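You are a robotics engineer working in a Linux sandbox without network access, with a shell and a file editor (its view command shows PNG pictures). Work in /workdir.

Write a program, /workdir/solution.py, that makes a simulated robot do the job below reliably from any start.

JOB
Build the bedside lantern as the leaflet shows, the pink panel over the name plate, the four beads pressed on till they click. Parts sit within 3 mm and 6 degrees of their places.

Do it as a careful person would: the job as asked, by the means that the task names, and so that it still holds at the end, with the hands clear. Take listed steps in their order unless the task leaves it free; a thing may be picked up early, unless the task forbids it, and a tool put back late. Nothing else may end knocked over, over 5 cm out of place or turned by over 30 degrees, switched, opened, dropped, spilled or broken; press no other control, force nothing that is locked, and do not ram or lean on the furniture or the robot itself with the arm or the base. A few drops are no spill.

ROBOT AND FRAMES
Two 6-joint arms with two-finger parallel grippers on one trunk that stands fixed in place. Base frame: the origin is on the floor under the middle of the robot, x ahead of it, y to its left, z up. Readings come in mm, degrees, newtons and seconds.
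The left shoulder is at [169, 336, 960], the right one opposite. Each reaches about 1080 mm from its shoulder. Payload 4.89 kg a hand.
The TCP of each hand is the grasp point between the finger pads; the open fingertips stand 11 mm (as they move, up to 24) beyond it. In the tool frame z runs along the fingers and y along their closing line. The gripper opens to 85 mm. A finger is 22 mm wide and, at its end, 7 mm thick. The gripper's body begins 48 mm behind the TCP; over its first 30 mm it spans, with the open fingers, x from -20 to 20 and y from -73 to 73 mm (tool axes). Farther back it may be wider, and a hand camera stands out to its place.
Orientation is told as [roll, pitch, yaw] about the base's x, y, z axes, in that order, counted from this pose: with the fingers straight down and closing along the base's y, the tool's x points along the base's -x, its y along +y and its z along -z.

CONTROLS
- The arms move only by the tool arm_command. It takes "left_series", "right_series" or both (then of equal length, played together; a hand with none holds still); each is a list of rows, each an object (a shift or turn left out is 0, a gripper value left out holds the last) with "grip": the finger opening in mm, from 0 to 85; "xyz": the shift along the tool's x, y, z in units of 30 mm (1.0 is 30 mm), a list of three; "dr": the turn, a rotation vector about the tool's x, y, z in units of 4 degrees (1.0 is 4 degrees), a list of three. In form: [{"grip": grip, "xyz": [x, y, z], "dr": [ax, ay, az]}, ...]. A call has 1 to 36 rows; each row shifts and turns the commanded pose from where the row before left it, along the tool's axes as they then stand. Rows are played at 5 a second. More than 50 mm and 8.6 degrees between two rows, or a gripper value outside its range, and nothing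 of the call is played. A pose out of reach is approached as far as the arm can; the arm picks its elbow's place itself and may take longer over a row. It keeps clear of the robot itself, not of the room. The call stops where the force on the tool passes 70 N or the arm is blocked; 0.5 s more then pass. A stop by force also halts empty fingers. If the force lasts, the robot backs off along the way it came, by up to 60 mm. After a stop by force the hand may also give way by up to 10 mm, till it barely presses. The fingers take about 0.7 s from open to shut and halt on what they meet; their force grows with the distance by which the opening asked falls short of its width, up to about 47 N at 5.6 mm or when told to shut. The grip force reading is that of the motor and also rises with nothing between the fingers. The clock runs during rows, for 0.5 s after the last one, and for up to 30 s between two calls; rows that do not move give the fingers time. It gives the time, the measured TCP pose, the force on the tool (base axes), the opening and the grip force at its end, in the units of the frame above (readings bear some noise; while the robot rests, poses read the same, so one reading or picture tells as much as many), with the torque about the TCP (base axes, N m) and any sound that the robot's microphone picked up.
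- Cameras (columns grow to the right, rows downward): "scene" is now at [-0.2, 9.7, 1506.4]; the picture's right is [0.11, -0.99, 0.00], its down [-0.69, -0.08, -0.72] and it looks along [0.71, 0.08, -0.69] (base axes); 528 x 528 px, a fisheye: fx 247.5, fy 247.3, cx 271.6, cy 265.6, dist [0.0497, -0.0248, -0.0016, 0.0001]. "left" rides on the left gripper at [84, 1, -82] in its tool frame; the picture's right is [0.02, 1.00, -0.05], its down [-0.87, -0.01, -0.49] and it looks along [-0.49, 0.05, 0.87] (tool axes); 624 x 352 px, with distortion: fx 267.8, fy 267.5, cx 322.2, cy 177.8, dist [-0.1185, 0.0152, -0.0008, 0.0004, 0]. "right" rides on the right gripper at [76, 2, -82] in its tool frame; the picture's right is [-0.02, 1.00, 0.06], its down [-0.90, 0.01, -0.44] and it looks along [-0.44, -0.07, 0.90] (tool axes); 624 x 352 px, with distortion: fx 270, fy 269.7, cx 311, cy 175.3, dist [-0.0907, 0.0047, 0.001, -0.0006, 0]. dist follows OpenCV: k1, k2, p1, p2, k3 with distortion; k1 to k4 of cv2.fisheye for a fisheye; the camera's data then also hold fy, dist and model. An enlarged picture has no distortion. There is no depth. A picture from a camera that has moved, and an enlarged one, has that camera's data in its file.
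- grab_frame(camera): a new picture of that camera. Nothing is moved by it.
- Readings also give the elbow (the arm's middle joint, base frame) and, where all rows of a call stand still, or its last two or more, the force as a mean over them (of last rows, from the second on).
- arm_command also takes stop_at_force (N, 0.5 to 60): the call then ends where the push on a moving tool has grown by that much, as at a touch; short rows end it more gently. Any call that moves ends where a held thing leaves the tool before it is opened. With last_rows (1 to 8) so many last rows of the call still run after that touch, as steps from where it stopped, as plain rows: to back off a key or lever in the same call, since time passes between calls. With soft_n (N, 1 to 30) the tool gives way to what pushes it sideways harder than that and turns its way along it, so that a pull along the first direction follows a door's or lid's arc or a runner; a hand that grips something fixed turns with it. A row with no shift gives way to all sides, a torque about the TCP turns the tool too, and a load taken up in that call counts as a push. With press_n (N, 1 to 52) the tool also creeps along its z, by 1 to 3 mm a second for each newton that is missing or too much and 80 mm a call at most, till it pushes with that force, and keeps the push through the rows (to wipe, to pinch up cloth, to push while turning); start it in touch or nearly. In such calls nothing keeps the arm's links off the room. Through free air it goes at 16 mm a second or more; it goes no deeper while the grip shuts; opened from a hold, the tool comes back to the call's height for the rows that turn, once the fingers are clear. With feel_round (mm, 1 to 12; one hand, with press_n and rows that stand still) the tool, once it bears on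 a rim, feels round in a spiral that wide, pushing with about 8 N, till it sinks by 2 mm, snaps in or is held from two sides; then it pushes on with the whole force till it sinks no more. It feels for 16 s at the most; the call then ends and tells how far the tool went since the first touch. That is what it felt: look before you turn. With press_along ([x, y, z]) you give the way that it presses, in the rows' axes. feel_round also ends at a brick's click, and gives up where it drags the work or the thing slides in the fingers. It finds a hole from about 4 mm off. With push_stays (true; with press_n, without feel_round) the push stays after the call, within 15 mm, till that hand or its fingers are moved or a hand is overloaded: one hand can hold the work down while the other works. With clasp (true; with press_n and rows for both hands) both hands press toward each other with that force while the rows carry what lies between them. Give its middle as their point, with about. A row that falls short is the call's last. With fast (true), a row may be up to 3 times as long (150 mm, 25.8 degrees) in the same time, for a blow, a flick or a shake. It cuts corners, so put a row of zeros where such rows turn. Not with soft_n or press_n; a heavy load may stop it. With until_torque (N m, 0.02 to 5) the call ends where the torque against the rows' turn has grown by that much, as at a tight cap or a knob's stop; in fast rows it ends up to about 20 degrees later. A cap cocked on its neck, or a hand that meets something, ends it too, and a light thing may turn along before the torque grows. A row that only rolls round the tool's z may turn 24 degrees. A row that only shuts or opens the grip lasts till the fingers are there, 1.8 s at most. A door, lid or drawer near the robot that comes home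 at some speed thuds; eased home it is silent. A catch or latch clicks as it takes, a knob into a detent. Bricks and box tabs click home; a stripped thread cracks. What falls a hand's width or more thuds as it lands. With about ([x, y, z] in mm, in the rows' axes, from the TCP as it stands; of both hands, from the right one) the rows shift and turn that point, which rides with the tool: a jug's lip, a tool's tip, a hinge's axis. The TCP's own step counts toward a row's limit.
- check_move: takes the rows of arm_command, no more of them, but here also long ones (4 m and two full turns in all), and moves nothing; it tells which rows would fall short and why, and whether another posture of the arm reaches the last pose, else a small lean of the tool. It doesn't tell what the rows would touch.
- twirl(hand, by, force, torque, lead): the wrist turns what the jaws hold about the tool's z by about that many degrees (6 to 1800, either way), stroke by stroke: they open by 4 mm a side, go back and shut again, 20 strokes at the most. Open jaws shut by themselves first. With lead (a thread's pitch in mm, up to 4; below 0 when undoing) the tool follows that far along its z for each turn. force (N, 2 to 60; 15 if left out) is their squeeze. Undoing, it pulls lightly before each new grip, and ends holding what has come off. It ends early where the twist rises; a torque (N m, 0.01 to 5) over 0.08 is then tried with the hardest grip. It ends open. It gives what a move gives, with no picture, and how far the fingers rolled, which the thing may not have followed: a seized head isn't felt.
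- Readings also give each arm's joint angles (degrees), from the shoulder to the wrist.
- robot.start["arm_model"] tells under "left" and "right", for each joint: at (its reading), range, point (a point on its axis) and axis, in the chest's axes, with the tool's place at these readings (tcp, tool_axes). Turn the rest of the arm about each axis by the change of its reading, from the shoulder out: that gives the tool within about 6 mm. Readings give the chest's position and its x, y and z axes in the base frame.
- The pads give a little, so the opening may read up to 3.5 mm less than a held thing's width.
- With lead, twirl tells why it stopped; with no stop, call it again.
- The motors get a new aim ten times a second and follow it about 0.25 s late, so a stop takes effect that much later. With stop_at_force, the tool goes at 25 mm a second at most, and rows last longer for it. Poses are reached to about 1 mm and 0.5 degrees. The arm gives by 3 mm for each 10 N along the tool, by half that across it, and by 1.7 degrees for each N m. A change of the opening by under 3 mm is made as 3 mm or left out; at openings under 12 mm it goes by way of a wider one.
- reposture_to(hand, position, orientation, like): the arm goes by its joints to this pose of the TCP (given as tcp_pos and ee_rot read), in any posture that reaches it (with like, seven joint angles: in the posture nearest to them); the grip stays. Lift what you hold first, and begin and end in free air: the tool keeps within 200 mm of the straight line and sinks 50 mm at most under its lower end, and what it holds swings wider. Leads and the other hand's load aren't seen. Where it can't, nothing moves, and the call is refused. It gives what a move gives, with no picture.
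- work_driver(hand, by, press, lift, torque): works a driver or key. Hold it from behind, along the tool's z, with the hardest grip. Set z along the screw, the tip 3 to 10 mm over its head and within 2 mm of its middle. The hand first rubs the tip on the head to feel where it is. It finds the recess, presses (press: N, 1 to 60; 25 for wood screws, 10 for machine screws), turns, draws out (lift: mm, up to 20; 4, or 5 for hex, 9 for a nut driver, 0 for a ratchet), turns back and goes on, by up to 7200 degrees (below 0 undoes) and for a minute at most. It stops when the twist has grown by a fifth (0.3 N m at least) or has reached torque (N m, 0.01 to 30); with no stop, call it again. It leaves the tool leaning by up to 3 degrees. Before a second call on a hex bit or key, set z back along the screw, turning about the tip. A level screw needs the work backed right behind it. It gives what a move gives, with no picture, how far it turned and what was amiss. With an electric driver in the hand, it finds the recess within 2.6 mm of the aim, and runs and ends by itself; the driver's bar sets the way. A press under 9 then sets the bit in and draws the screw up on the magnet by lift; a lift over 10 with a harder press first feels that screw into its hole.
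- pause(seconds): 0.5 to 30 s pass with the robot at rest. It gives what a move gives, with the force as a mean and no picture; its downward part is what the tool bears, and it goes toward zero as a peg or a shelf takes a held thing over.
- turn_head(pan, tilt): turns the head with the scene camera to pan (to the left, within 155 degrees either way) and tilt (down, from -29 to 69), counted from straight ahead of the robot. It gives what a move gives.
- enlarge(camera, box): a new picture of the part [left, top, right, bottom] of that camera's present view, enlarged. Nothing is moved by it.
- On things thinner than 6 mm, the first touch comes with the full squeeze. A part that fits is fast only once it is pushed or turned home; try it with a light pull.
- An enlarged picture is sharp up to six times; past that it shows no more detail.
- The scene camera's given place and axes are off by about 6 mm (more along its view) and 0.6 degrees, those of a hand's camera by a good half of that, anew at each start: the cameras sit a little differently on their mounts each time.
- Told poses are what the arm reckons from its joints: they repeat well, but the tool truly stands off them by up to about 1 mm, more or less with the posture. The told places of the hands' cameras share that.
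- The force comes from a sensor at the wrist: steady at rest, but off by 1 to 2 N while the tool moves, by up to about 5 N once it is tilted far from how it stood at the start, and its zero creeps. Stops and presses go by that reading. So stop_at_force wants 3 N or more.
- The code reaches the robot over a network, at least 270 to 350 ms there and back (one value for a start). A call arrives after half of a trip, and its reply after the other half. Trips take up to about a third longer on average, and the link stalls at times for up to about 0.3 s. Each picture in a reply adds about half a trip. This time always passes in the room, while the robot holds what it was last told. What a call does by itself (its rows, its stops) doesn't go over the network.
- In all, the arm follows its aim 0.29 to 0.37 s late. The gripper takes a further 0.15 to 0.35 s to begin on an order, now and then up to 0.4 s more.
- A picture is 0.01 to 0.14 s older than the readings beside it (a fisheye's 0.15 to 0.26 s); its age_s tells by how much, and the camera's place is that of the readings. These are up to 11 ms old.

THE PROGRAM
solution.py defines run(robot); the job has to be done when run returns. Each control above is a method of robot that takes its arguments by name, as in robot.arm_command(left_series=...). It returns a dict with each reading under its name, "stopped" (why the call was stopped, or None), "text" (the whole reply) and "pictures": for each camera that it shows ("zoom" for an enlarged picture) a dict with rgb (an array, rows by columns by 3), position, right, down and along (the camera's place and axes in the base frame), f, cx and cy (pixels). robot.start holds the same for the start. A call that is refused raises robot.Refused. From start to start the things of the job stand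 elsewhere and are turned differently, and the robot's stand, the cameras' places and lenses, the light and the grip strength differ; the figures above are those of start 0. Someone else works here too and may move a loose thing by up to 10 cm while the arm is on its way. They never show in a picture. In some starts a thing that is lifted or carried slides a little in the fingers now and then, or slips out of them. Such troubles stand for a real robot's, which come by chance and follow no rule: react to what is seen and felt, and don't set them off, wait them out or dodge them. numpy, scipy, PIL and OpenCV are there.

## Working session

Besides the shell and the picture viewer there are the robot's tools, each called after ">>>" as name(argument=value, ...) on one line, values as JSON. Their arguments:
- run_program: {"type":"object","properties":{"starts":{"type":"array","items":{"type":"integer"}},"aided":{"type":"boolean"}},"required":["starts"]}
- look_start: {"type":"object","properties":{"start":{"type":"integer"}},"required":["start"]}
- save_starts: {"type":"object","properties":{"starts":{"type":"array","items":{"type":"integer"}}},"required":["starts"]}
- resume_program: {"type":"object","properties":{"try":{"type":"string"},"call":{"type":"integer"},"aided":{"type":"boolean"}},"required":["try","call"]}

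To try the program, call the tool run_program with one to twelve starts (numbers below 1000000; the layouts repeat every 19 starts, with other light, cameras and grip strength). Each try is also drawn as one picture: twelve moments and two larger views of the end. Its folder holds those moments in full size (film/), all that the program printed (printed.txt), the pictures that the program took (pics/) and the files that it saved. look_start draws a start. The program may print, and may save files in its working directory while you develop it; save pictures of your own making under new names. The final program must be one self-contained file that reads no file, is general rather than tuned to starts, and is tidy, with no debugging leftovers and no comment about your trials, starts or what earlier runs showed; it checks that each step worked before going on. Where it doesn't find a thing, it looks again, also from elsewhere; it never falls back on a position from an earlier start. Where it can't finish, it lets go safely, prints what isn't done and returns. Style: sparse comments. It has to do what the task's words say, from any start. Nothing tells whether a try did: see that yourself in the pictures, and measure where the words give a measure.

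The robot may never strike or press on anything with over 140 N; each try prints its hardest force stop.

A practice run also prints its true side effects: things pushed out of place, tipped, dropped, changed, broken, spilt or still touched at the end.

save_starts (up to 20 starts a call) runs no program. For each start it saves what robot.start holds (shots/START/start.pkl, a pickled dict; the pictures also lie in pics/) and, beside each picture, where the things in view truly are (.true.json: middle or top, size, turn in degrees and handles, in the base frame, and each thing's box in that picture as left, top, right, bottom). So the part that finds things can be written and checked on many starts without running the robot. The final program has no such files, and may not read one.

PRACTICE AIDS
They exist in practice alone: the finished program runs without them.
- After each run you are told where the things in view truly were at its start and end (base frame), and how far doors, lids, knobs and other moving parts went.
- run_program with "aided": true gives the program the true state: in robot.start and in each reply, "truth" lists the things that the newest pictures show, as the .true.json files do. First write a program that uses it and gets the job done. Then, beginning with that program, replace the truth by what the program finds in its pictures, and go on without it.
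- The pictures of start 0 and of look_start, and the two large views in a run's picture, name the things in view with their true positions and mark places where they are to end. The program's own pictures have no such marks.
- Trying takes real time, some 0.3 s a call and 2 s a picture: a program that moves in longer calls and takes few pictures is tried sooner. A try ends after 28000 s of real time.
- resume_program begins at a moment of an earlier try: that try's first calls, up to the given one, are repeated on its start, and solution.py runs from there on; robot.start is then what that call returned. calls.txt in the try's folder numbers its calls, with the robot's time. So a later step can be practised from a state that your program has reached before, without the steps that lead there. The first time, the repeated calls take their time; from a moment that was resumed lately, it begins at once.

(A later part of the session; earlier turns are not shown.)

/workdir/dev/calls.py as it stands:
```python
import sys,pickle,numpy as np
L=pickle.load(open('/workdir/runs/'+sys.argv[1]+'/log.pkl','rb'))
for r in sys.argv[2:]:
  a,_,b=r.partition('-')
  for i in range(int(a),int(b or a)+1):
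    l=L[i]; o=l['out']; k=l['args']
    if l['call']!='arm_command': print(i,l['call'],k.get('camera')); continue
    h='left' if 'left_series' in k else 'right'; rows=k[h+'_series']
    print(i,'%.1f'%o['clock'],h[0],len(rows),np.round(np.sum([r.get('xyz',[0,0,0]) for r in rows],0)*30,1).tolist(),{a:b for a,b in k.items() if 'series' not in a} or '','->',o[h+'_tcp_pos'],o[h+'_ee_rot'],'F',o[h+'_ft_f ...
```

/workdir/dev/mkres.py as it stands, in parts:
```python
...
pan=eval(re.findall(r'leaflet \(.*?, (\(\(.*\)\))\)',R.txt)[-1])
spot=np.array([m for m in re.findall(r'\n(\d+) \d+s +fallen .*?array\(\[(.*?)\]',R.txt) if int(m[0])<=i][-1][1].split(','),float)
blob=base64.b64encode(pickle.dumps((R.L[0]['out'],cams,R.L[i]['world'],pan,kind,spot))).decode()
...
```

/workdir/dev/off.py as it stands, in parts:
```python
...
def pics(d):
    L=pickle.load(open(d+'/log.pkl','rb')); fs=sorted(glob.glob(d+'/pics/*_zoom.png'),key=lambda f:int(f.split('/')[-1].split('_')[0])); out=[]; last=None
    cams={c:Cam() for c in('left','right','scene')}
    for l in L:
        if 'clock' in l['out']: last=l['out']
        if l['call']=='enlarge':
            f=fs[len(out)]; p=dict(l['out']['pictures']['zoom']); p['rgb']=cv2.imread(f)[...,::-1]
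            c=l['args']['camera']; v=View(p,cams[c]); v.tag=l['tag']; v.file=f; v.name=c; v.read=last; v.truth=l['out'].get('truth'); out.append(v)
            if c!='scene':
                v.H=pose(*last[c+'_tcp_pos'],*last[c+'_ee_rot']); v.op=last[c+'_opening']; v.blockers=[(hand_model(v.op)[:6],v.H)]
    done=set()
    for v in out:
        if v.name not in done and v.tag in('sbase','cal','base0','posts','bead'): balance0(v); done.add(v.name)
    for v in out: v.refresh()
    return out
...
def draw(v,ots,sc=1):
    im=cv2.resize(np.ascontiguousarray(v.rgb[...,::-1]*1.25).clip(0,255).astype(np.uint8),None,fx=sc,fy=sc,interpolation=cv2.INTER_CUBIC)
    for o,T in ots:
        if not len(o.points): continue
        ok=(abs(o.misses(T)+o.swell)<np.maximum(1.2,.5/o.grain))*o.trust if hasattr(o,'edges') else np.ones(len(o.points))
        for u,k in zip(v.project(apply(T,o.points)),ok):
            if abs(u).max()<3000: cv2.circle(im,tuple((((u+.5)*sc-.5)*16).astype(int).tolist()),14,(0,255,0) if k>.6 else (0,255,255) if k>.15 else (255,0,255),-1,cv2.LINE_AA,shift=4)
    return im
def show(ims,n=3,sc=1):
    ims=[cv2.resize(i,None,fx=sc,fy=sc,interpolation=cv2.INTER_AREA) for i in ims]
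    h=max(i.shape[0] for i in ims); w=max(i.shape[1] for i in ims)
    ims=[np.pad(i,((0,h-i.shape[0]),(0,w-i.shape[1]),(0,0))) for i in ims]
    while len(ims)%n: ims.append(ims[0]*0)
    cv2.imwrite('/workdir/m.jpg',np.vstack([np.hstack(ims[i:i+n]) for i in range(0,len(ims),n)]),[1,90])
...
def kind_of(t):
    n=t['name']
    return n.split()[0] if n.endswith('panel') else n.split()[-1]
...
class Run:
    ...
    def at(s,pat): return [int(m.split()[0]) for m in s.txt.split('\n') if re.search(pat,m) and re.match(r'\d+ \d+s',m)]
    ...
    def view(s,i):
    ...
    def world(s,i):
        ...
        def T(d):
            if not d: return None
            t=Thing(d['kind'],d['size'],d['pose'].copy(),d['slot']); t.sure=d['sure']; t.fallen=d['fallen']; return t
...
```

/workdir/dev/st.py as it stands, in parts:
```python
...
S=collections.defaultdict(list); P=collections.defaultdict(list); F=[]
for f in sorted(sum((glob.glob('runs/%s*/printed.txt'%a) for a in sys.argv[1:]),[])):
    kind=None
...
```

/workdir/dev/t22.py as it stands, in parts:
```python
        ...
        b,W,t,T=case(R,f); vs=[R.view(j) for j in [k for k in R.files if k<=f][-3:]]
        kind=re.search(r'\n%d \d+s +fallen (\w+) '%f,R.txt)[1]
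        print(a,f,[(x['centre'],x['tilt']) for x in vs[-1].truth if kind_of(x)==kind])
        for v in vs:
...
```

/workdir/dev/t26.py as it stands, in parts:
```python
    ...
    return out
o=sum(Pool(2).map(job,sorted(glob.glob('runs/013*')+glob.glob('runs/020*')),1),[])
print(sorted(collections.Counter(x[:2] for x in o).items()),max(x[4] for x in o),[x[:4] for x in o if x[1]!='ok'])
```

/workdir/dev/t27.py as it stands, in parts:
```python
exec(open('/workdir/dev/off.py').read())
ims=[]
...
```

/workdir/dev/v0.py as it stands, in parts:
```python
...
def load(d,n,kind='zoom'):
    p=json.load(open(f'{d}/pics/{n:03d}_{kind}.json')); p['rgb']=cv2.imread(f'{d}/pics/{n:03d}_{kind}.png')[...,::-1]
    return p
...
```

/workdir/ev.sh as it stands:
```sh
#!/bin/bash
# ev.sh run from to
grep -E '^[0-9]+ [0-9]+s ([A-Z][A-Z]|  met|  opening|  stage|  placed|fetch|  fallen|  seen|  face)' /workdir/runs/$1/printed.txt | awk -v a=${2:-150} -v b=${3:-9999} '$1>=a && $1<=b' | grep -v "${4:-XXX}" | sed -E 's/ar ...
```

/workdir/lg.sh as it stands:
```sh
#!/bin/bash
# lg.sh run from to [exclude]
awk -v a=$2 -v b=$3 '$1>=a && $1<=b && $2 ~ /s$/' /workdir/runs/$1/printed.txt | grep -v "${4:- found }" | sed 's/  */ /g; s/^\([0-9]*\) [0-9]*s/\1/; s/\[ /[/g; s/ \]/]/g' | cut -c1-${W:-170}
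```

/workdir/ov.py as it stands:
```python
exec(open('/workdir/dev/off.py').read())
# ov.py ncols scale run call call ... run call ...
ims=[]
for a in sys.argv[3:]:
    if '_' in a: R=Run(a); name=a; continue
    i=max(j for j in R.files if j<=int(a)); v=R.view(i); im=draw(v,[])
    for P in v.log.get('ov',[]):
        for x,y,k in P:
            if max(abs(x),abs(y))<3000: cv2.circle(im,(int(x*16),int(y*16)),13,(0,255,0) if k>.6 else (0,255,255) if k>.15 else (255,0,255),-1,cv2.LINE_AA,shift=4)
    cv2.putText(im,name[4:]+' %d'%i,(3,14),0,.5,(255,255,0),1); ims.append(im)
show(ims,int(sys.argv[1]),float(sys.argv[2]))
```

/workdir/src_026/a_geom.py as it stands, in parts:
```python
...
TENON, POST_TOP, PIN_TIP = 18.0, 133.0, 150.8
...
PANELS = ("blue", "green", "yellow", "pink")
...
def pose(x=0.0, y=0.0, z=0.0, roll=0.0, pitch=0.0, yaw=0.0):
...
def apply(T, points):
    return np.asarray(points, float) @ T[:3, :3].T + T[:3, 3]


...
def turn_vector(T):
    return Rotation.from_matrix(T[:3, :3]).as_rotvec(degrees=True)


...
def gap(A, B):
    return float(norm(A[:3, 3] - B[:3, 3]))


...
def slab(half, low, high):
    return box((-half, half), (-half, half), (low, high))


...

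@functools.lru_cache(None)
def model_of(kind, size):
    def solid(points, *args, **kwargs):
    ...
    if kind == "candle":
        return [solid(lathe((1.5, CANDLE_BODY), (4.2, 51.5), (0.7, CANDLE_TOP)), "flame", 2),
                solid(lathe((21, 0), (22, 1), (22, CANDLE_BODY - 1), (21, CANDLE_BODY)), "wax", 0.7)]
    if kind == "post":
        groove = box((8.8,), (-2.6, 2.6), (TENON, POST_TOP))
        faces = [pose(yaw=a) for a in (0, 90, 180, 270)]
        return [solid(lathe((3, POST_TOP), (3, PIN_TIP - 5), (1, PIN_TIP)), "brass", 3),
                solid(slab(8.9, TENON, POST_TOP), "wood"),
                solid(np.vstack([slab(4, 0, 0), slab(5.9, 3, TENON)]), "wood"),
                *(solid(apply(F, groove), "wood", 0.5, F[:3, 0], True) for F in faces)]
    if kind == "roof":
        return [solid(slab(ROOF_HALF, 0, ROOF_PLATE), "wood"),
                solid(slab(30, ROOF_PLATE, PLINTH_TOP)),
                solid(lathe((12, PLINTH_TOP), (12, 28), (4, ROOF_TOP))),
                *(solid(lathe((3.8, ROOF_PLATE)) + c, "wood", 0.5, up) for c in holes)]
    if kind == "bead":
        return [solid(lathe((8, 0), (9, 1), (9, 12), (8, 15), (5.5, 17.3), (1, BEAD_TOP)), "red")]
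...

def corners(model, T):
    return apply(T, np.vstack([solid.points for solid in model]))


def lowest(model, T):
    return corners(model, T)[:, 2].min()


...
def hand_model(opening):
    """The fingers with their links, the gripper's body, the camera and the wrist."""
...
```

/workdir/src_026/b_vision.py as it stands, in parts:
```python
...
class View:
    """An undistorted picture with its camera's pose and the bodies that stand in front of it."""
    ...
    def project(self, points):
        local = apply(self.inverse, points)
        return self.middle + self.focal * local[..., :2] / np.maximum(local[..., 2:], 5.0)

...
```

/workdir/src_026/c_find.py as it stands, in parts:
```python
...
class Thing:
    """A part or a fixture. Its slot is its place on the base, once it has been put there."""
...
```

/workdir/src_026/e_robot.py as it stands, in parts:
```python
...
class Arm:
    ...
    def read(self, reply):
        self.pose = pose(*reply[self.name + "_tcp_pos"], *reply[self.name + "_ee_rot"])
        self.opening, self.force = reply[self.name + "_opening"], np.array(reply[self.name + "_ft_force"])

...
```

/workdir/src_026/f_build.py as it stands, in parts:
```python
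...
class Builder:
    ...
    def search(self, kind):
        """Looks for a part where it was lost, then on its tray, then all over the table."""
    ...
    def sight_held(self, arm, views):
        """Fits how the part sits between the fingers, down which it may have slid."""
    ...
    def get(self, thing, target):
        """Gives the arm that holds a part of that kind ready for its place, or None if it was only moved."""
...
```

View /workdir/m.jpg

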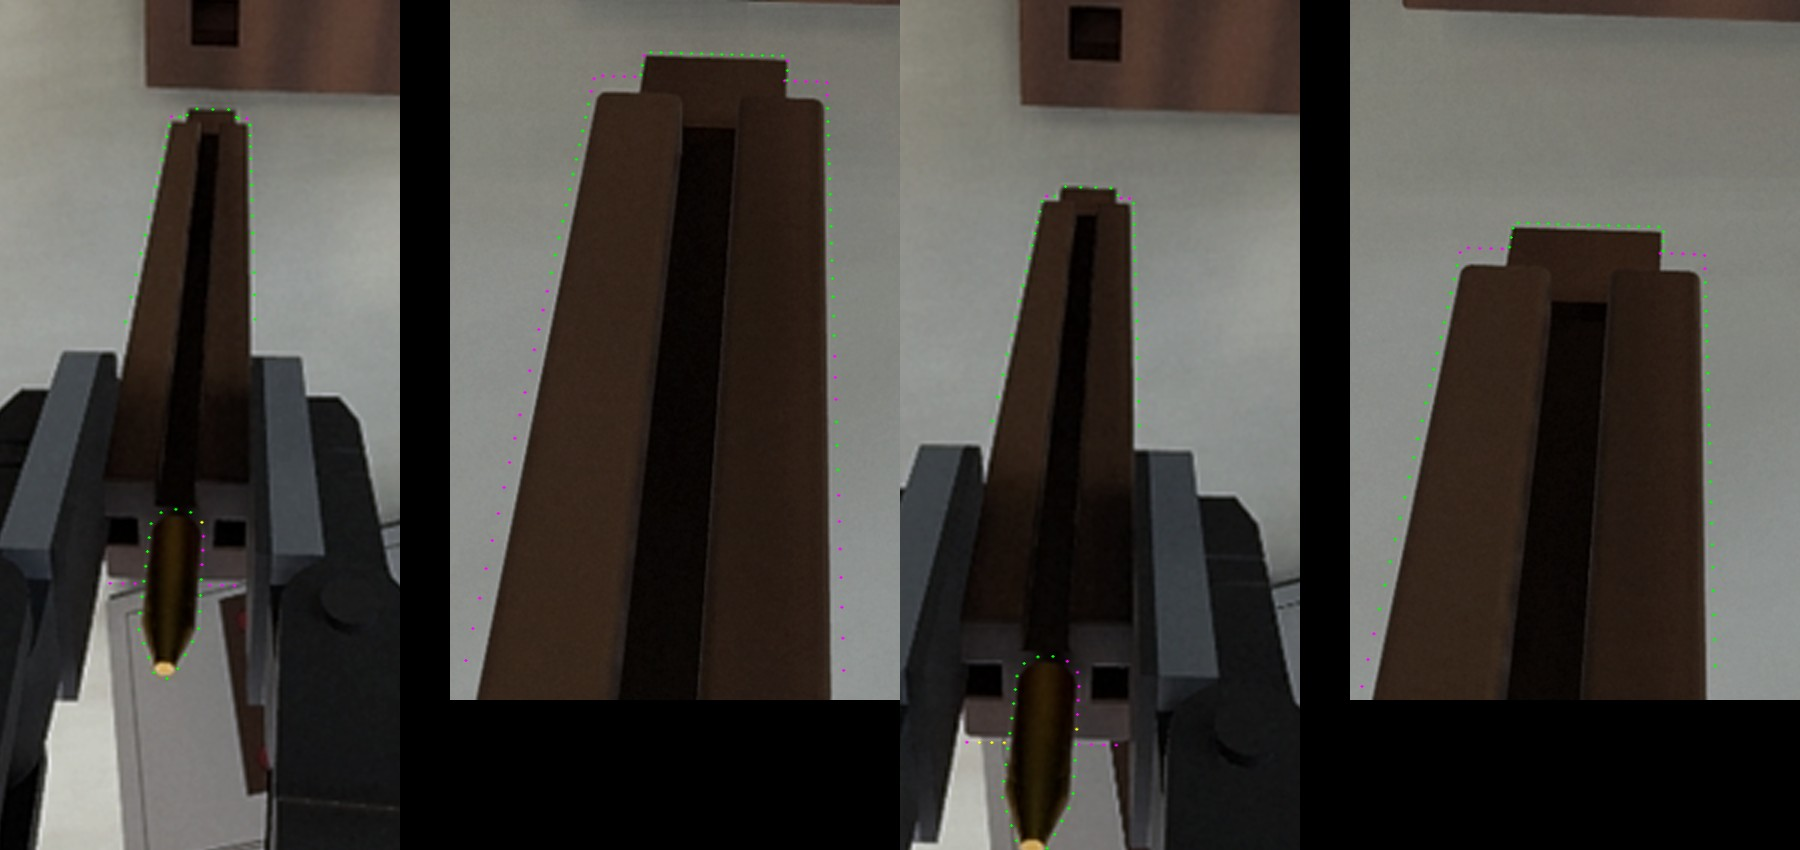

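```bash
cd /workdir && cat > dev/t28.py <<'E'
exec(open('/workdir/dev/off.py').read())
def trace(*a,**k): pass
kinds=PANELS if sys.argv[1]=='panel' else sys.argv[1].split(',')
class A: pass
cache='/tmp/held_%s.pkl'%sys.argv[1]
if not os.path.exists(cache):
    C=[]
    for d in sorted(glob.glob('runs/01[1-3]*')+glob.glob('runs/020*')+glob.glob('runs/02[6-9]*')+glob.glob('runs/03*')):
        R=Run(d[5:]); H=R.at(r's +held '); FA=R.at(r's +face ')
        for f in R.at(r's +seen '):
            h=[i for i in H if f<i<f+12][:1]
            if not h or any(f<j<=h[0] for j in FA): continue
            i=h[0]; W=R.world(i); th=W.held
            if th.kind not in kinds: continue
            vs=[R.view(i-1),R.view(i)] if th.kind=='post' else [R.view(i)]
            c=[t for t in vs[0].truth if kind_of(t)==th.kind]
            if not c: continue
            t=min(c,key=lambda t:norm(t['centre']-th.middle))
            if norm(t['centre']-th.middle)<60: C.append((d[5:],i,[(v.picture,v.camera,v.H,v.op) for v in vs],th.kind,th.size,th.fallen,W.in_hand,t))
    pickle.dump(C,open(cache,'wb'))
C=pickle.load(open(cache,'rb'))
def evaluate(label,every=1,verbose=True):
    E=[]; out=[]
    for n,(d,i,vs,kind,size,fallen,in_hand,t) in enumerate(C):
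        H=vs[0][2]; th=Thing(kind,size,H@in_hand); th.fallen=fallen; d0=H[:3,:3].T@(t['centre']-th.middle)
        if n%every and norm(d0)<3 and (d,i) not in(('020_start0',143),): continue
        views=[View(p,c,[(hand_model(op)[:6],H)]) for p,c,H,op in vs]
        b=Builder.__new__(Builder); b.world=A(); b.world.held=th; b.in_hand=in_hand; a=A(); a.pose=H
        b.sight_held(a,views); d1=H[:3,:3].T@(t['centre']-th.middle); p=turn_vector(b.in_hand@inv(in_hand))[1]
        if norm(d0)>3 or norm(d1)>3 or abs(p)>1.5: out.append('%s:%d %s t%d -> %s p%.1f'%(d.replace('_start',':'),i,d0.round().astype(int),t['tilt'],d1.round(1),p))
        if norm(d0)<3: E.append(np.r_[d0,d1,p])
    e=np.array(E); print(label,len(e),'median',np.median(e,0),'mad',np.median(abs(e-np.median(e,0)),0)*1.48)
    if verbose: print('\n'.join(out))
if len(sys.argv)>2: exec(open(sys.argv[2]).read())
else: evaluate('now')
E
cat > /tmp/x.py <<'E'
src=open('src/a_geom.py').read(); src=src[src.index('@functools.lru_cache(None)\ndef model_of'):src.index('def corners')]
for ch in (3,1.5,0.01):
    exec(src.replace('slab(5.9, 3, TENON)','slab(5.9, %s, TENON)'%ch)); evaluate(ch,4,ch!=1.5)
E
time python3 dev/t28.py post /tmp/x.py
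```

```text
3 42 median [-0.17  0.03 -0.67 -0.21  0.05 -0.25  0.18] mad [0.5  0.52 0.9  0.42 0.5  0.8  0.34]
011:28:166 [ 0  0 -4] t0 -> [-0.3 -0.5 -0.8] p-0.1
011:57:144 [ 0 -1 -7] t1 -> [-1.7 -1.1 -2.9] p-3.2
011:67:149 [ 1 -1 -7] t0 -> [ 0.7 -0.3 -2.4] p-0.1
011:75:109 [ 0 -1 -3] t0 -> [ 0.5 -0.5 -2.1] p0.4
011:75:127 [  2   0 -23] t1 -> [ 2.1 -0.2 -4.3] p0.6
011:8:103 [  0   0 -21] t0 -> [ 0.4 -0.5 -0.8] p-0.3
020:0:142 [ 0  0 -3] t0 -> [-1.2 -0.7 -1.3] p-2.9
020:8:159 [ 0  0 -3] t0 -> [ 0.3 -0.4 -0.9] p-0.1
026:120:105 [  0  -1 -14] t0 -> [ 0.1 -1.2  0.1] p-0.1
026:124:141 [  4  -1 -28] t3 -> [ 4.7 -0.8 -7.1] p1.3
026:125:91 [  0   0 -10] t1 -> [-0.4 -0.1 -0.1] p-0.2
026:126:122 [-1  0 -6] t0 -> [-0.6 -0.  -0.6] p0.9
1.5 42 median [-0.17  0.03 -0.67 -0.32  0.05 -0.28 -0.1 ] mad [0.5  0.52 0.9  0.44 0.51 0.66 0.33]
0.01 42 median [-0.17  0.03 -0.67 -0.39  0.05 -0.44 -0.39] mad [0.5  0.52 0.9  0.57 0.51 0.82 0.34]
011:28:166 [ 0  0 -4] t0 -> [-0.5 -0.6 -1.2] p-0.7
011:57:144 [ 0 -1 -7] t1 -> [-0.1 -1.2 -1.5] p-0.4
011:67:149 [ 1 -1 -7] t0 -> [ 0.5 -0.3 -2.8] p-0.6
011:75:109 [ 0 -1 -3] t0 -> [ 0.3 -0.5 -2.4] p-0.2
011:75:127 [  2   0 -23] t1 -> [ 1.9 -0.2 -4.8] p0.1
011:8:103 [  0   0 -21] t0 -> [ 0.1 -0.5 -1. ] p-0.8
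020:8:159 [ 0  0 -3] t0 -> [ 0.1 -0.4 -1.3] p-0.6
026:120:105 [  0  -1 -14] t0 -> [-0.5 -1.2  0.5] p-0.5
026:124:141 [  4  -1 -28] t3 -> [ 4.2 -0.8 -7.1] p0.9
026:125:91 [  0   0 -10] t1 -> [-0.7 -0.1 -0.3] p-0.7
026:126:122 [-1  0 -6] t0 -> [-0.9 -0.1 -1. ] p0.3
real	1m41.592s
user	1m40.316s
sys	0m1.054s
```

```bash
cd /workdir && W=170 ./lg.sh 026_start129 505 545 ' says\| found\|seen\|aimed' | head -20; ./ev.sh 026_start115 305 440 placed; python3 ov.py 4 0.62 026_start129 516 540 >/dev/null; cp m.jpg /tmp/a.jpg;  python3 ov.py 4 0.62 026_start115 150 154 316 319 326 335 350 357; python3 -c "
import cv2,numpy as np
a=cv2.imread('/tmp/a.jpg');b=cv2.imread('m.jpg');cv2.imwrite('m.jpg',np.vstack([a,b]))"
```

```text
505 pressed 42 1 short 1.2 [0.1 0. 3.8]
507 lantern 0.84 [0.24 -0.03 0.02 0. 0. 0.05] ba0.3/0.98 ro0.5/0.78 be0.4/1.00 be1.0/0.89
507 placed [0.19 -0.28 0.] tilt 0.0 | err [-0.12 0.72 0.22] tilt 0
507 fetch bead right cost 30 [695.13 -345.62 751.04] yaw 0 lean 0/0
516 held [0.03 -0.03 -0.48] [-0.01 -0.16 0.] 0.88/0.88 | err [-0.2 0.14 1.73] tilt 0
516 lantern 0.35 [-0.36 -0.34 -0.03 0. 0. 0.08] po0.2/0.18
516 LANTERN LOST
518 lantern 0.89 [0.23 0.06 -0.01 0. 0. -0.11] po0.2/0.48 po0.2/0.40 ro0.6/1.00 be1.0/0.96 be1.0/0.89
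520 held [0.24 0.32 1.99] [0. -0.4 0.] 0.86/0.86 | err [-0.29 0.47 1.72] tilt 0
520 lantern 0.50 [-0.31 -0.42 -0.02 0. 0. 0.1] po0.2/0.35
524 inserted short 2.5 [0. 0.3 1.3]
529 pressed 25 1 short 0.9 [-0.2 0.3 2.4]
531 lantern 0.85 [0.07 -0.09 0.04 0. 0. 0.14] ro0.3/0.97 be1.0/0.82
531 placed [0.12 -0.38 0.] tilt 0.0 | err [0.41 0.54 0.24] tilt 0
531 fetch bead right cost 76 [547.07 -206.83 751.04] yaw 15 lean 0/0
540 held [-0.05 -0.1 -0.85] [-0.01 0.03 0.] 0.95/0.95 | err [-0.05 0.2 0.42] tilt 0
540 lantern 0.34 [0.14 0.82 0.03 0. 0. 0.13] po0.2/0.19
540 LANTERN LOST
542 lantern 0.98 [-0.31 0.22 0.01 0. 0. -0.18] ro0.7/0.99 be1.0/1.00 be1.0/0.95 be1.0/0.93
544 held [0.12 -0.04 0.6] [-0.01 -0.19 0.] 0.92/0.92 | err [-0.36 0.86 1.42] tilt 0
315 fetch blue right cost 19 [736.3 -114.5 741.5] yaw -68 lean 4/0
319 SETBACK blue it isn't where it was seen
323 fetch blue right cost 19 [743.0 -115.7 741.4] yaw -69 lean 4/0
327 seen [743.8 -118.8 739.0] [4.8 -0.1 -0.] 0.5 | err [2.3 -3.2 -1.2] tilt 5
330 SETBACK blue the fingers met something
330 fetch blue right cost 20 [743.8 -118.8 739.0] yaw 111 lean 5/0
334 seen [742.3 -114.4 740.7] [4.3 -0.0 0.] 0.8 | err [-0.5 1.0 0.4] tilt 5
338 SETBACK blue the fingers met something
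338 fetch blue right cost 69 [742.3 -114.4 740.7] yaw -68 lean 24/-24
342 seen [742.6 -115.6 740.7] [4.8 0. -0.] 0.9 | err [0.1 -0.9 0.3] tilt 5
344 SETBACK blue the fingers met something
344 fetch blue right cost 138 [742.6 -115.6 740.7] yaw 112 lean 24/24
348 seen [743.6 -115.4 741.7] [4.5 -0.0 -0.] 0.7 | err [-0.0 -0.8 1.4] tilt 5
351 opening 7.8
353 SETBACK blue the grip missed
360 SETBACK blue it can't be taken as it lies
360 GAVE UP blue: it can't be taken as it lies
360 SETBACK yellow it can't be taken as it lies
360 SETBACK yellow it can't be taken as it lies
360 GAVE UP yellow: it can't be taken as it lies
360 fetch pink right cost 20 [738.6 -232.4 740.9] yaw -71 lean 3/0
364 seen [737.3 -233.1 740.0] [-2.9 -0.0 -0.] 0.8 | err [-0.4 -0.2 -0.2] tilt 3
369 SLIPPED pink [681.3 140.6 1008.1]
377 fallen pink [0.9] [714.6, 191.1, 762.8], [-0.5, -0.8, 0.0] | err [-0.3 -0.8 -0.1] tilt 92
383 fallen pink [1.] [714.6 , 191.3, 763.4], [0.5, 0.8, -0.0] | err [-0.4 -0.6 0.4] tilt 92
383 fetch pink left cost 123 [681.5 143.8 765.] yaw -124 lean 52/86
387 seen [681.8 144.3 764.5] [91.6 0.0 -0.] 0.9 | err [-0.1 -0.0 -0.1] tilt 92
395 face [-0.1 -0.1 -4.4 1.2] 0.9 | err [0.0 -1.1 0.5] tilt 44
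395 fetch pink right cost 0 [586.1 37.6 1001.5] yaw 90 lean 43/0
399 seen [586.9 38.1 1002.8] [-0.2 -44.0 0.] 0.9 | err [0.6 -1.1 1.4] tilt 44
409 face [-0.7 0.3 -1.0 0.0] 0.9 | err [0.2 -0.5 0.1] tilt 44
421 fetch roof right cost 7 [610.2 -228.5 738.8] yaw 14 lean 0/0
426 seen [611.8 -230.0 738.9] [0.0 0.2 -0.] 0.8 | err [-0.0 -1.0 1.3] tilt 0
439 fetch bead left cost 20 [540.2 387.8 738.8] yaw 15 lean 0/0
```

View /workdir/m.jpg

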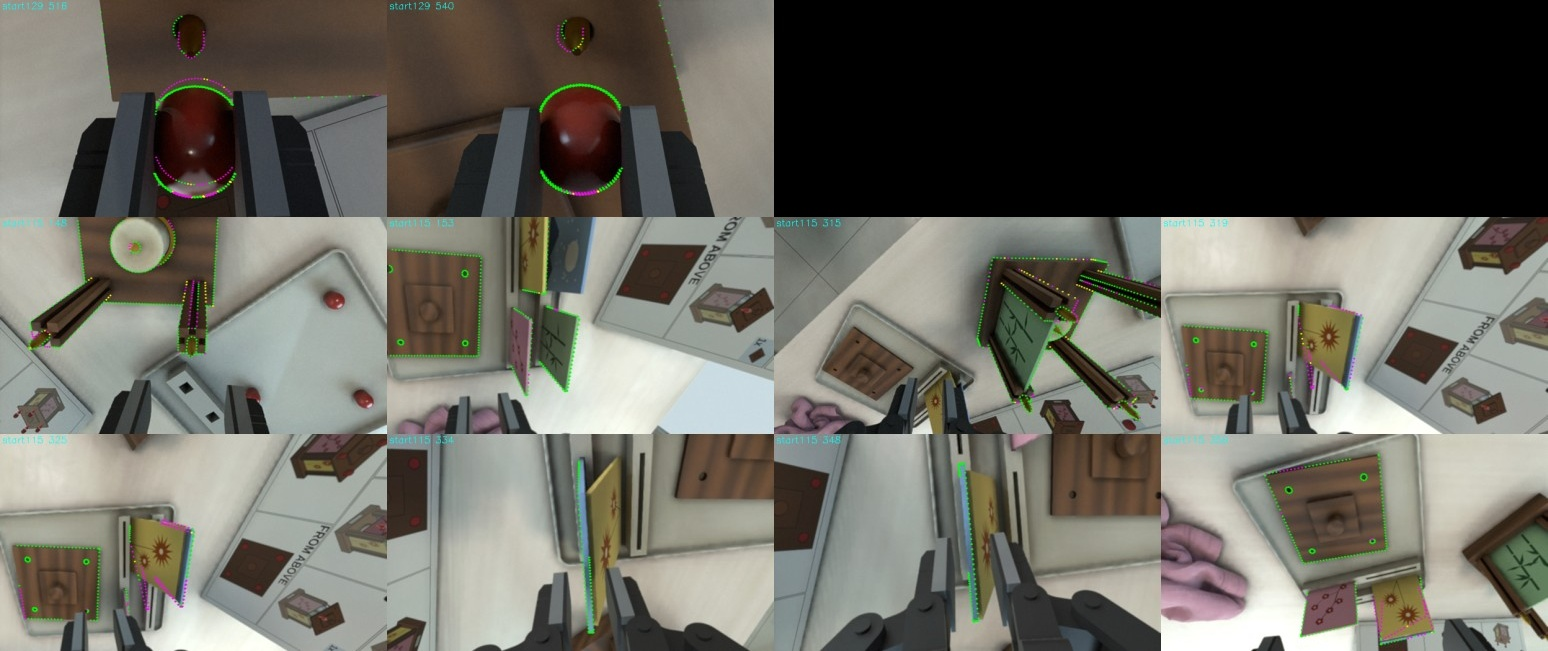

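```bash
cd /workdir && cat > dev/hist.py <<'E'
import pickle,sys,numpy as np
L=pickle.load(open('/workdir/runs/%s/log.pkl'%sys.argv[1],'rb')); last=None; a,b=(int(v) for v in sys.argv[3:5]) if len(sys.argv)>3 else (0,9999); seen=0
for i,l in enumerate(L):
    if not l['out'].get('pictures'): continue
    for t in l['out'].get('truth',[]):
        if sys.argv[2] in t['name'] and a<=i<=b:
            if last is None or np.linalg.norm(np.subtract(t['centre'],last))>2.5: print(seen,'..',i,[int(v) for v in t['centre']],'yaw',int(t['yaw']),'tilt',t['tilt'],[int(v) for v in t['foot_top_z']]); last=t['centre']
            seen=i
E
python3 dev/hist.py 026_start115 yellow; python3 dev/hist.py 026_start115 green; ./ev.sh 026_start115 172 300 fallen
```

```text
0 .. 0 [705, -127, 796] yaw -66 tilt 4 [738, 854]
172 .. 188 [727, -117, 793] yaw -69 tilt 20 [738, 848]
342 .. 346 [730, -116, 793] yaw -70 tilt 19 [738, 849]
348 .. 356 [742, -112, 795] yaw -70 tilt 9 [738, 853]
0 .. 0 [780, -218, 798] yaw -69 tilt 2 [740, 856]
155 .. 162 [576, -23, 735] yaw -31 tilt 90 [734, 737]
172 .. 188 [579, -25, 735] yaw -31 tilt 90 [734, 737]
194 .. 201 [528, -7, 735] yaw -31 tilt 90 [734, 737]
205 .. 221 [514, 2, 735] yaw -31 tilt 90 [734, 737]
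227 .. 243 [520, -2, 735] yaw -31 tilt 90 [734, 737]
249 .. 266 [531, -7, 735] yaw -31 tilt 90 [734, 737]
272 .. 288 [585, 4, 1047] yaw -90 tilt 23 [976, 1118]
292 .. 302 [586, 1, 1044] yaw -90 tilt 35 [971, 1117]
302 .. 305 [609, 39, 967] yaw -34 tilt 0 [908, 1025]
305 .. 315 [619, 50, 821] yaw -34 tilt 0 [763, 879]
172 TIP UP left cost 107 31
178 met True [-0.6 -0.1 -1.3] [0. -0.2 -0.2]
181 opening 0.0
184 SETBACK green the grip missed
194 DRAG [-52.1 17.4 0.] left cost 0 0
205 TIP UP right cost 71 24
211 met True [-7.6 4.9 -0.0] [0.5 -0.4 0.6]
214 opening 0.0
217 SETBACK green the grip missed
227 TIP UP left cost 72 24
233 met True [3.1 0.0 -1.3] [-0.3 0.4 0.3]
236 opening 0.0
239 SETBACK green the grip missed
249 TIP UP left cost 76 24
256 met True [5.4 -3.1 -1.2] [0.2 -0.4 -0.6]
259 opening 0.0
262 SETBACK green the grip missed
272 TIP UP right cost 87 44
278 met True [-8.2 5.2 -0.3] [0.9 -0.2 0.]
288 face [3.4 0.4 -1.3 -0.4] 0.9 | err [0.4 -1.3 -0.0] tilt 23
288 fetch green left cost 0 [585.5 -19.6 993.5] yaw -90 lean 33/-10
292 seen [585.0 -19.2 994.5] [0.2 -22.8 -0.] 0.9 | err [-0.0 -0.7 0.8] tilt 23
```

```bash
cd /workdir && cat > dev/tips.py <<'E'
exec(open('/workdir/dev/off.py').read())
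for d in sorted(glob.glob('runs/%s*'%sys.argv[1])):
    R=Run(d[5:])
    for m in re.finditer(r'\n(\d+) \d+s TIP UP (\w+) cost (\d+) (\d+)(?=(.*?)(?:SETBACK \w+ (.{12})|face))',R.txt,re.S):
        i=int(m[1]); a=m[2]; h='left' if a=='right' else 'right'; j=int(re.search(r'(\d+) \d+s +met',m[5])[1]); O=lambda k:R.L[k]['out']
        p=next(k for k in range(i,j) if 'press_n' in R.L[k]['args']); W=R.world(i)
        kind=re.findall(r'\n%d \d+s +fallen (\w+)'%max(k for k in R.at('s +fallen') if k<=i),R.txt)[0]
        t=[t for k in R.files if k<=i for t in O(k).get('truth',[]) if kind+' lantern' in t['name']][-1]
        P=lambda k,n:pose(*O(k)[n+'_tcp_pos'],*O(k)[n+'_ee_rot']); low=lambda k,n,op:lowest(hand_model(op),P(k,n))-W.level
        way=(P(j,a)-P(j-1,a))[:3,3]; way/=norm(way); z=P(p,h)[:3,2]
        print(d[14:],i,a[0],'top %d'%(t['foot_top_z'][1]-W.level),'away %.0f side %.0f'%tuple(np.degrees(np.arcsin([z@way,np.cross(way,z)[2]]))),'hz %.1f %.1f %.1f %.1f'%tuple(low(k,h,0) for k in(p-1,p,j,j+1)),'hF %.0f %.0f %.0f'%tuple(O(k)[h+'_ft_force'][2] for k in(p,j-1,j+1)),
              'az %.1f'%low(j-1,a,36),'went %.0f'%gap(P(j,a),P(j-1,a)),'end %.1f'%-(np.subtract(O(j+1)[a+'_ft_force'],O(j-1)[a+'_ft_force'])@way),m[6] or 'OK')
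E
python3 dev/tips.py 026
```

```text
115 172 l top 1 away 22 side -20 hz -1.6 -1.7 -1.6 -1.6 hF 10 -2 -2 az -0.7 went 6 end -0.3 the grip mis
115 205 r top 2 away 27 side 1 hz -1.8 -1.8 0.1 0.9 hF 6 -0 3 az 0.0 went 15 end -2.2 the grip mis
115 227 l top 2 away 24 side -2 hz -1.1 -1.1 -1.1 -0.9 hF 7 -0 -0 az -0.5 went 8 end -0.2 the grip mis
115 249 l top 2 away 24 side 0 hz -1.3 -1.3 -1.1 0.3 hF 7 -0 4 az -0.5 went 13 end 2.2 the grip mis
115 272 r top 2 away 46 side -0 hz -2.3 -2.4 -1.0 0.9 hF 9 0 6 az 0.2 went 15 end 2.8 OK
116 495 r top 14 away 26 side 20 hz -1.8 -1.9 -1.8 -1.8 hF 7 0 -1 az 16.0 went 6 end 1.1 the grip mis
116 516 r top 14 away 21 side 23 hz -1.8 -1.9 -1.8 -1.8 hF 9 0 -0 az 11.6 went 4 end -1.2 the grip mis
116 537 r top 14 away 31 side -15 hz -2.1 -2.1 -2.1 -2.0 hF 8 8 0 az 0.2 went 11 end 8.7 OK
118 230 r top 2 away 34 side 19 hz -2.0 -2.1 -2.0 -2.0 hF 8 2 2 az -0.3 went 7 end -0.5 the grip mis
118 254 r top 1 away 41 side 20 hz -2.5 -2.5 -2.3 -1.1 hF 8 2 3 az -0.3 went 13 end 2.5 OK
120 192 l top 21 away 25 side -42 hz 8.6 8.5 8.3 8.3 hF 8 7 -2 az 4.9 went 7 end -2.2 OK
120 275 l top 17 away 52 side -4 hz 9.2 9.1 11.3 12.6 hF 8 1 6 az -0.6 went 17 end -1.1 OK
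120 457 r top 17 away 36 side 22 hz 9.6 9.5 9.8 9.7 hF 8 2 0 az 7.6 went 10 end 0.3 the grip mis
120 480 r top 16 away 30 side 44 hz 7.4 6.6 7.8 7.8 hF 8 1 0 az 7.5 went 9 end 0.5 OK
123 173 r top 2 away 45 side -0 hz -2.3 -2.3 -2.2 -1.5 hF 8 1 1 az -0.2 went 18 end 6.9 OK
123 238 r top 26 away 30 side -34 hz -0.7 -2.1 -2.0 -2.0 hF 8 8 0 az 6.7 went 11 end 0.6 the grip mis
123 261 r top 15 away 43 side -26 hz -2.1 -2.1 -2.0 -2.0 hF 8 8 1 az 1.9 went 9 end 1.2 OK
123 337 r top 2 away 26 side 1 hz -1.7 -1.8 -1.7 -1.7 hF 8 0 -0 az -0.1 went 5 end 1.5 the grip mis
123 360 r top 2 away 36 side 1 hz 21.7 36.0 36.0 36.0 hF -1 0 0 az 0.0 went 29 end -0.0 it can't be 
123 377 r top 2 away 24 side 0 hz -1.6 -1.7 -0.7 0.2 hF 8 0 2 az -0.1 went 19 end 1.8 the grip mis
123 401 r top 2 away 20 side 40 hz -1.6 -1.7 -1.7 -1.6 hF 8 1 0 az -0.1 went 6 end 0.9 the grip mis
123 425 r top 2 away 35 side 0 hz -2.2 -2.3 -1.8 -0.2 hF 9 1 4 az -0.1 went 17 end 5.8 OK
123 504 l top 2 away 22 side 19 hz -1.2 -1.3 0.2 0.7 hF 7 2 4 az -0.5 went 17 end 0.6 the grip mis
123 528 r top 2 away 35 side 0 hz -2.2 -2.2 0.7 0.7 hF 7 0 2 az -0.0 went 19 end 0.6 the grip mis
123 552 l top 2 away 44 side -0 hz -1.9 -2.0 0.4 1.0 hF 8 2 4 az -0.3 went 19 end 3.2 the grip mis
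123 579 r top 2 away 45 side 1 hz -2.3 -2.4 0.1 0.1 hF 8 1 2 az -0.0 went 20 end 1.2 the grip mis
123 607 r top 2 away 0 side 40 hz -0.8 -0.9 -0.8 -0.8 hF 8 1 1 az -0.3 went 4 end -0.9 the grip mis
123 630 l top 2 away 22 side 20 hz -1.5 -1.4 -1.3 -1.3 hF 8 2 1 az -0.5 went 8 end 1.4 the grip mis
123 651 r top 2 away 36 side 0 hz -2.1 -2.2 0.1 0.4 hF 8 1 2 az -0.3 went 17 end 1.1 the grip mis
124 242 l top 2 away 23 side 0 hz -1.0 -1.3 -1.0 -1.0 hF 9 1 0 az 12.4 went 30 end 0.5 it can't be 
124 259 r top 2 away 24 side -0 hz 8.5 8.4 8.5 8.5 hF 8 -1 -1 az -0.1 went 11 end -1.1 the grip mis
124 282 r top 2 away 42 side -19 hz 9.1 8.7 9.0 8.9 hF 10 -2 -0 az -0.1 went 19 end -0.1 the grip mis
124 305 l top 2 away 21 side -20 hz -1.2 -1.6 -1.2 -1.2 hF 8 1 1 az 24.8 went 30 end -0.6 it can't be 
124 321 r top 2 away 23 side 20 hz -1.5 -1.9 -0.2 0.9 hF 8 1 3 az -0.0 went 16 end 1.2 OK
124 470 l top 23 away 21 side 27 hz 9.1 9.1 10.6 10.8 hF 8 2 2 az 11.5 went 12 end -1.9 the grip mis
124 508 l top 23 away 22 side 29 hz 6.7 6.4 6.1 5.9 hF 8 1 -1 az 12.7 went 11 end 2.7 OK
125 297 r top 2 away 24 side -21 hz -1.0 -1.1 0.3 1.1 hF 8 2 6 az 0.1 went 15 end 3.5 OK
128 187 r top 14 away 30 side 5 hz -2.1 -2.2 -2.1 -2.2 hF 8 8 0 az 2.7 went 12 end 0.1 OK
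128 376 r top 1 away 25 side 0 hz -2.0 -2.1 -1.0 0.6 hF 8 1 4 az -0.7 went 18 end 3.2 OK
129 172 r top 2 away 25 side -0 hz -1.0 -1.1 0.3 1.4 hF 7 0 3 az -0.4 went 15 end 2.2 OK
129 390 r top 2 away 45 side -0 hz -1.1 -1.1 -1.2 -1.5 hF 7 2 1 az -0.2 went 15 end 2.3 OK
130 172 l top 20 away 24 side -13 hz 27.9 18.3 20.1 20.1 hF -1 -1 -0 az 8.7 went 30 end 0.3 it can't be 
130 190 r top 20 away 24 side 12 hz 8.3 8.1 8.3 8.3 hF 9 -1 -2 az 10.7 went 12 end 5.7 OK
130 253 r top 3 away 24 side -20 hz -1.3 -1.4 -0.8 -0.3 hF 7 1 1 az -0.1 went 15 end 0.1 the grip mis
130 275 r top 3 away 23 side -20 hz -1.2 -1.3 0.2 1.6 hF 6 0 5 az -0.2 went 16 end 3.5 OK
130 328 l top 2 away 44 side 1 hz -2.2 -2.3 -0.9 0.3 hF 7 0 4 az -0.3 went 18 end 5.9 OK
```

```bash
cd /workdir && cat > dev/wv.py <<'E'
exec(open('/workdir/dev/off.py').read())
# wv.py ncols scale RUN:call... : pictures with the world's things drawn in
ims=[]
for a in sys.argv[3:]:
    d,*cs=a.split(':'); R=Run(d)
    for c in cs:
        i=max(j for j in R.files if j<=int(c)); v=R.view(i); im=draw(v,[]); W=R.world(i)
        for t in W.things+[W.held]*bool(W.held):
            for s in t.model:
                if s.normal is None and (apply(v.inverse@t.pose,s.points)[:,2]>20).all():
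                    cv2.polylines(im,[cv2.convexHull(v.project(apply(t.pose,s.points)).astype(np.int32))],True,(0,255,0) if t.sure else (0,0,255),1)
        cv2.putText(im,d[9:]+' %d'%i,(3,24),0,.9,(255,255,0),2); ims.append(im)
show(ims,int(sys.argv[1]),float(sys.argv[2]))
E
python3 dev/wv.py 4 0.62 026_start124:238:240:257:303 026_start123:356:358 026_start130:168:170 026_start116:234:246:249 026_start127:416;  python3 dev/calls.py 026_start124 243-249 | cut -c1-230; python3 dev/calls.py 026_start123 361-364 | cut -c1-260
```

```text
243 602.0 l 19 [215.7, 93.1, -203.0]  -> [400.4, 559.8, 1109.1] [-0.1, -0.1, 30.3] F [-0.1, 0.0, -0.1] op 85.2 
244 608.6 r 22 [62.3, 573.8, 440.6]  -> [514.9, 111.9, 787.5] [23.8, -0.4, 0.0] F [-0.3, 0.5, -0.4] op 0.0 
245 612.3 r 17 [0.3, -18.2, 41.2] {'stop_at_force': 4} -> [515.0, 112.7, 753.7] [23.8, -0.4, 0.0] F [-0.4, 0.6, 0.3] op 0.0 stopped in row 14 
246 614.4 r 6 [0, 0, 0] {'press_n': 8, 'press_along': [0.0069812602979615525, -0.40353546223817666, 0.914937370928127]} -> [515.0, 112.6, 753.4] [23.9, -0.4, 0.0] F [-2.2, -0.3, 8.8] op 0.0 
247 619.9 l 19 [-201.1, -185.2, 315.4]  -> [500.0, 238.7, 786.2] [-7.9, 0.2, -90.6] F [0.0, 0.0, 0.6] op 36.5 
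248 623.1 l 19 [-0.1, 4.8, 34.7] {'stop_at_force': 4} -> [500.7, 239.1, 768.2] [-7.8, 0.3, -90.6] F [0.2, -0.1, 1.7] op 36.5 stopped in row 12 
249 628.4 l 22 [-30.0, 0.3, -0.2] {'stop_at_force': 4} -> [500.2, 209.6, 767.8] [-7.9, 0.2, -90.6] F [0.2, 0.6, 0.5] op 36.5 
361 990.8 r 17 [-149.7, -583.2, -77.0]  -> [400.2, -559.8, 1110.2] [0.1, 0.0, -30.3] F [0.5, -0.1, 1.2] op 85.3 
362 998.2 l 24 [53.4, -673.2, 502.6]  -> [813.2, -154.0, 805.1] [-34.0, -0.1, 37.2] F [-1.1, 1.4, 0.2] op 0.0 
363 1001.4 l 16 [0.1, 24.6, 36.5] {'stop_at_force': 4} -> [818.3, -156.9, 795.6] [-35.4, -0.9, 37.2] F [-1.0, 1.3, -0.5] op 0.0 stopped in row 13 
364 1004.1 l 6 [0, 0, 0] {'press_n': 8, 'press_along': [0.015707317311820675, 0.5792097078620262, 0.8150272354352657]} -> [817.2, -159.1, 809.8] [-36.6, -1.4, 37.2] F [-0.9, 1.1, -0.7] op 0.0 stopped in row 6 (
```

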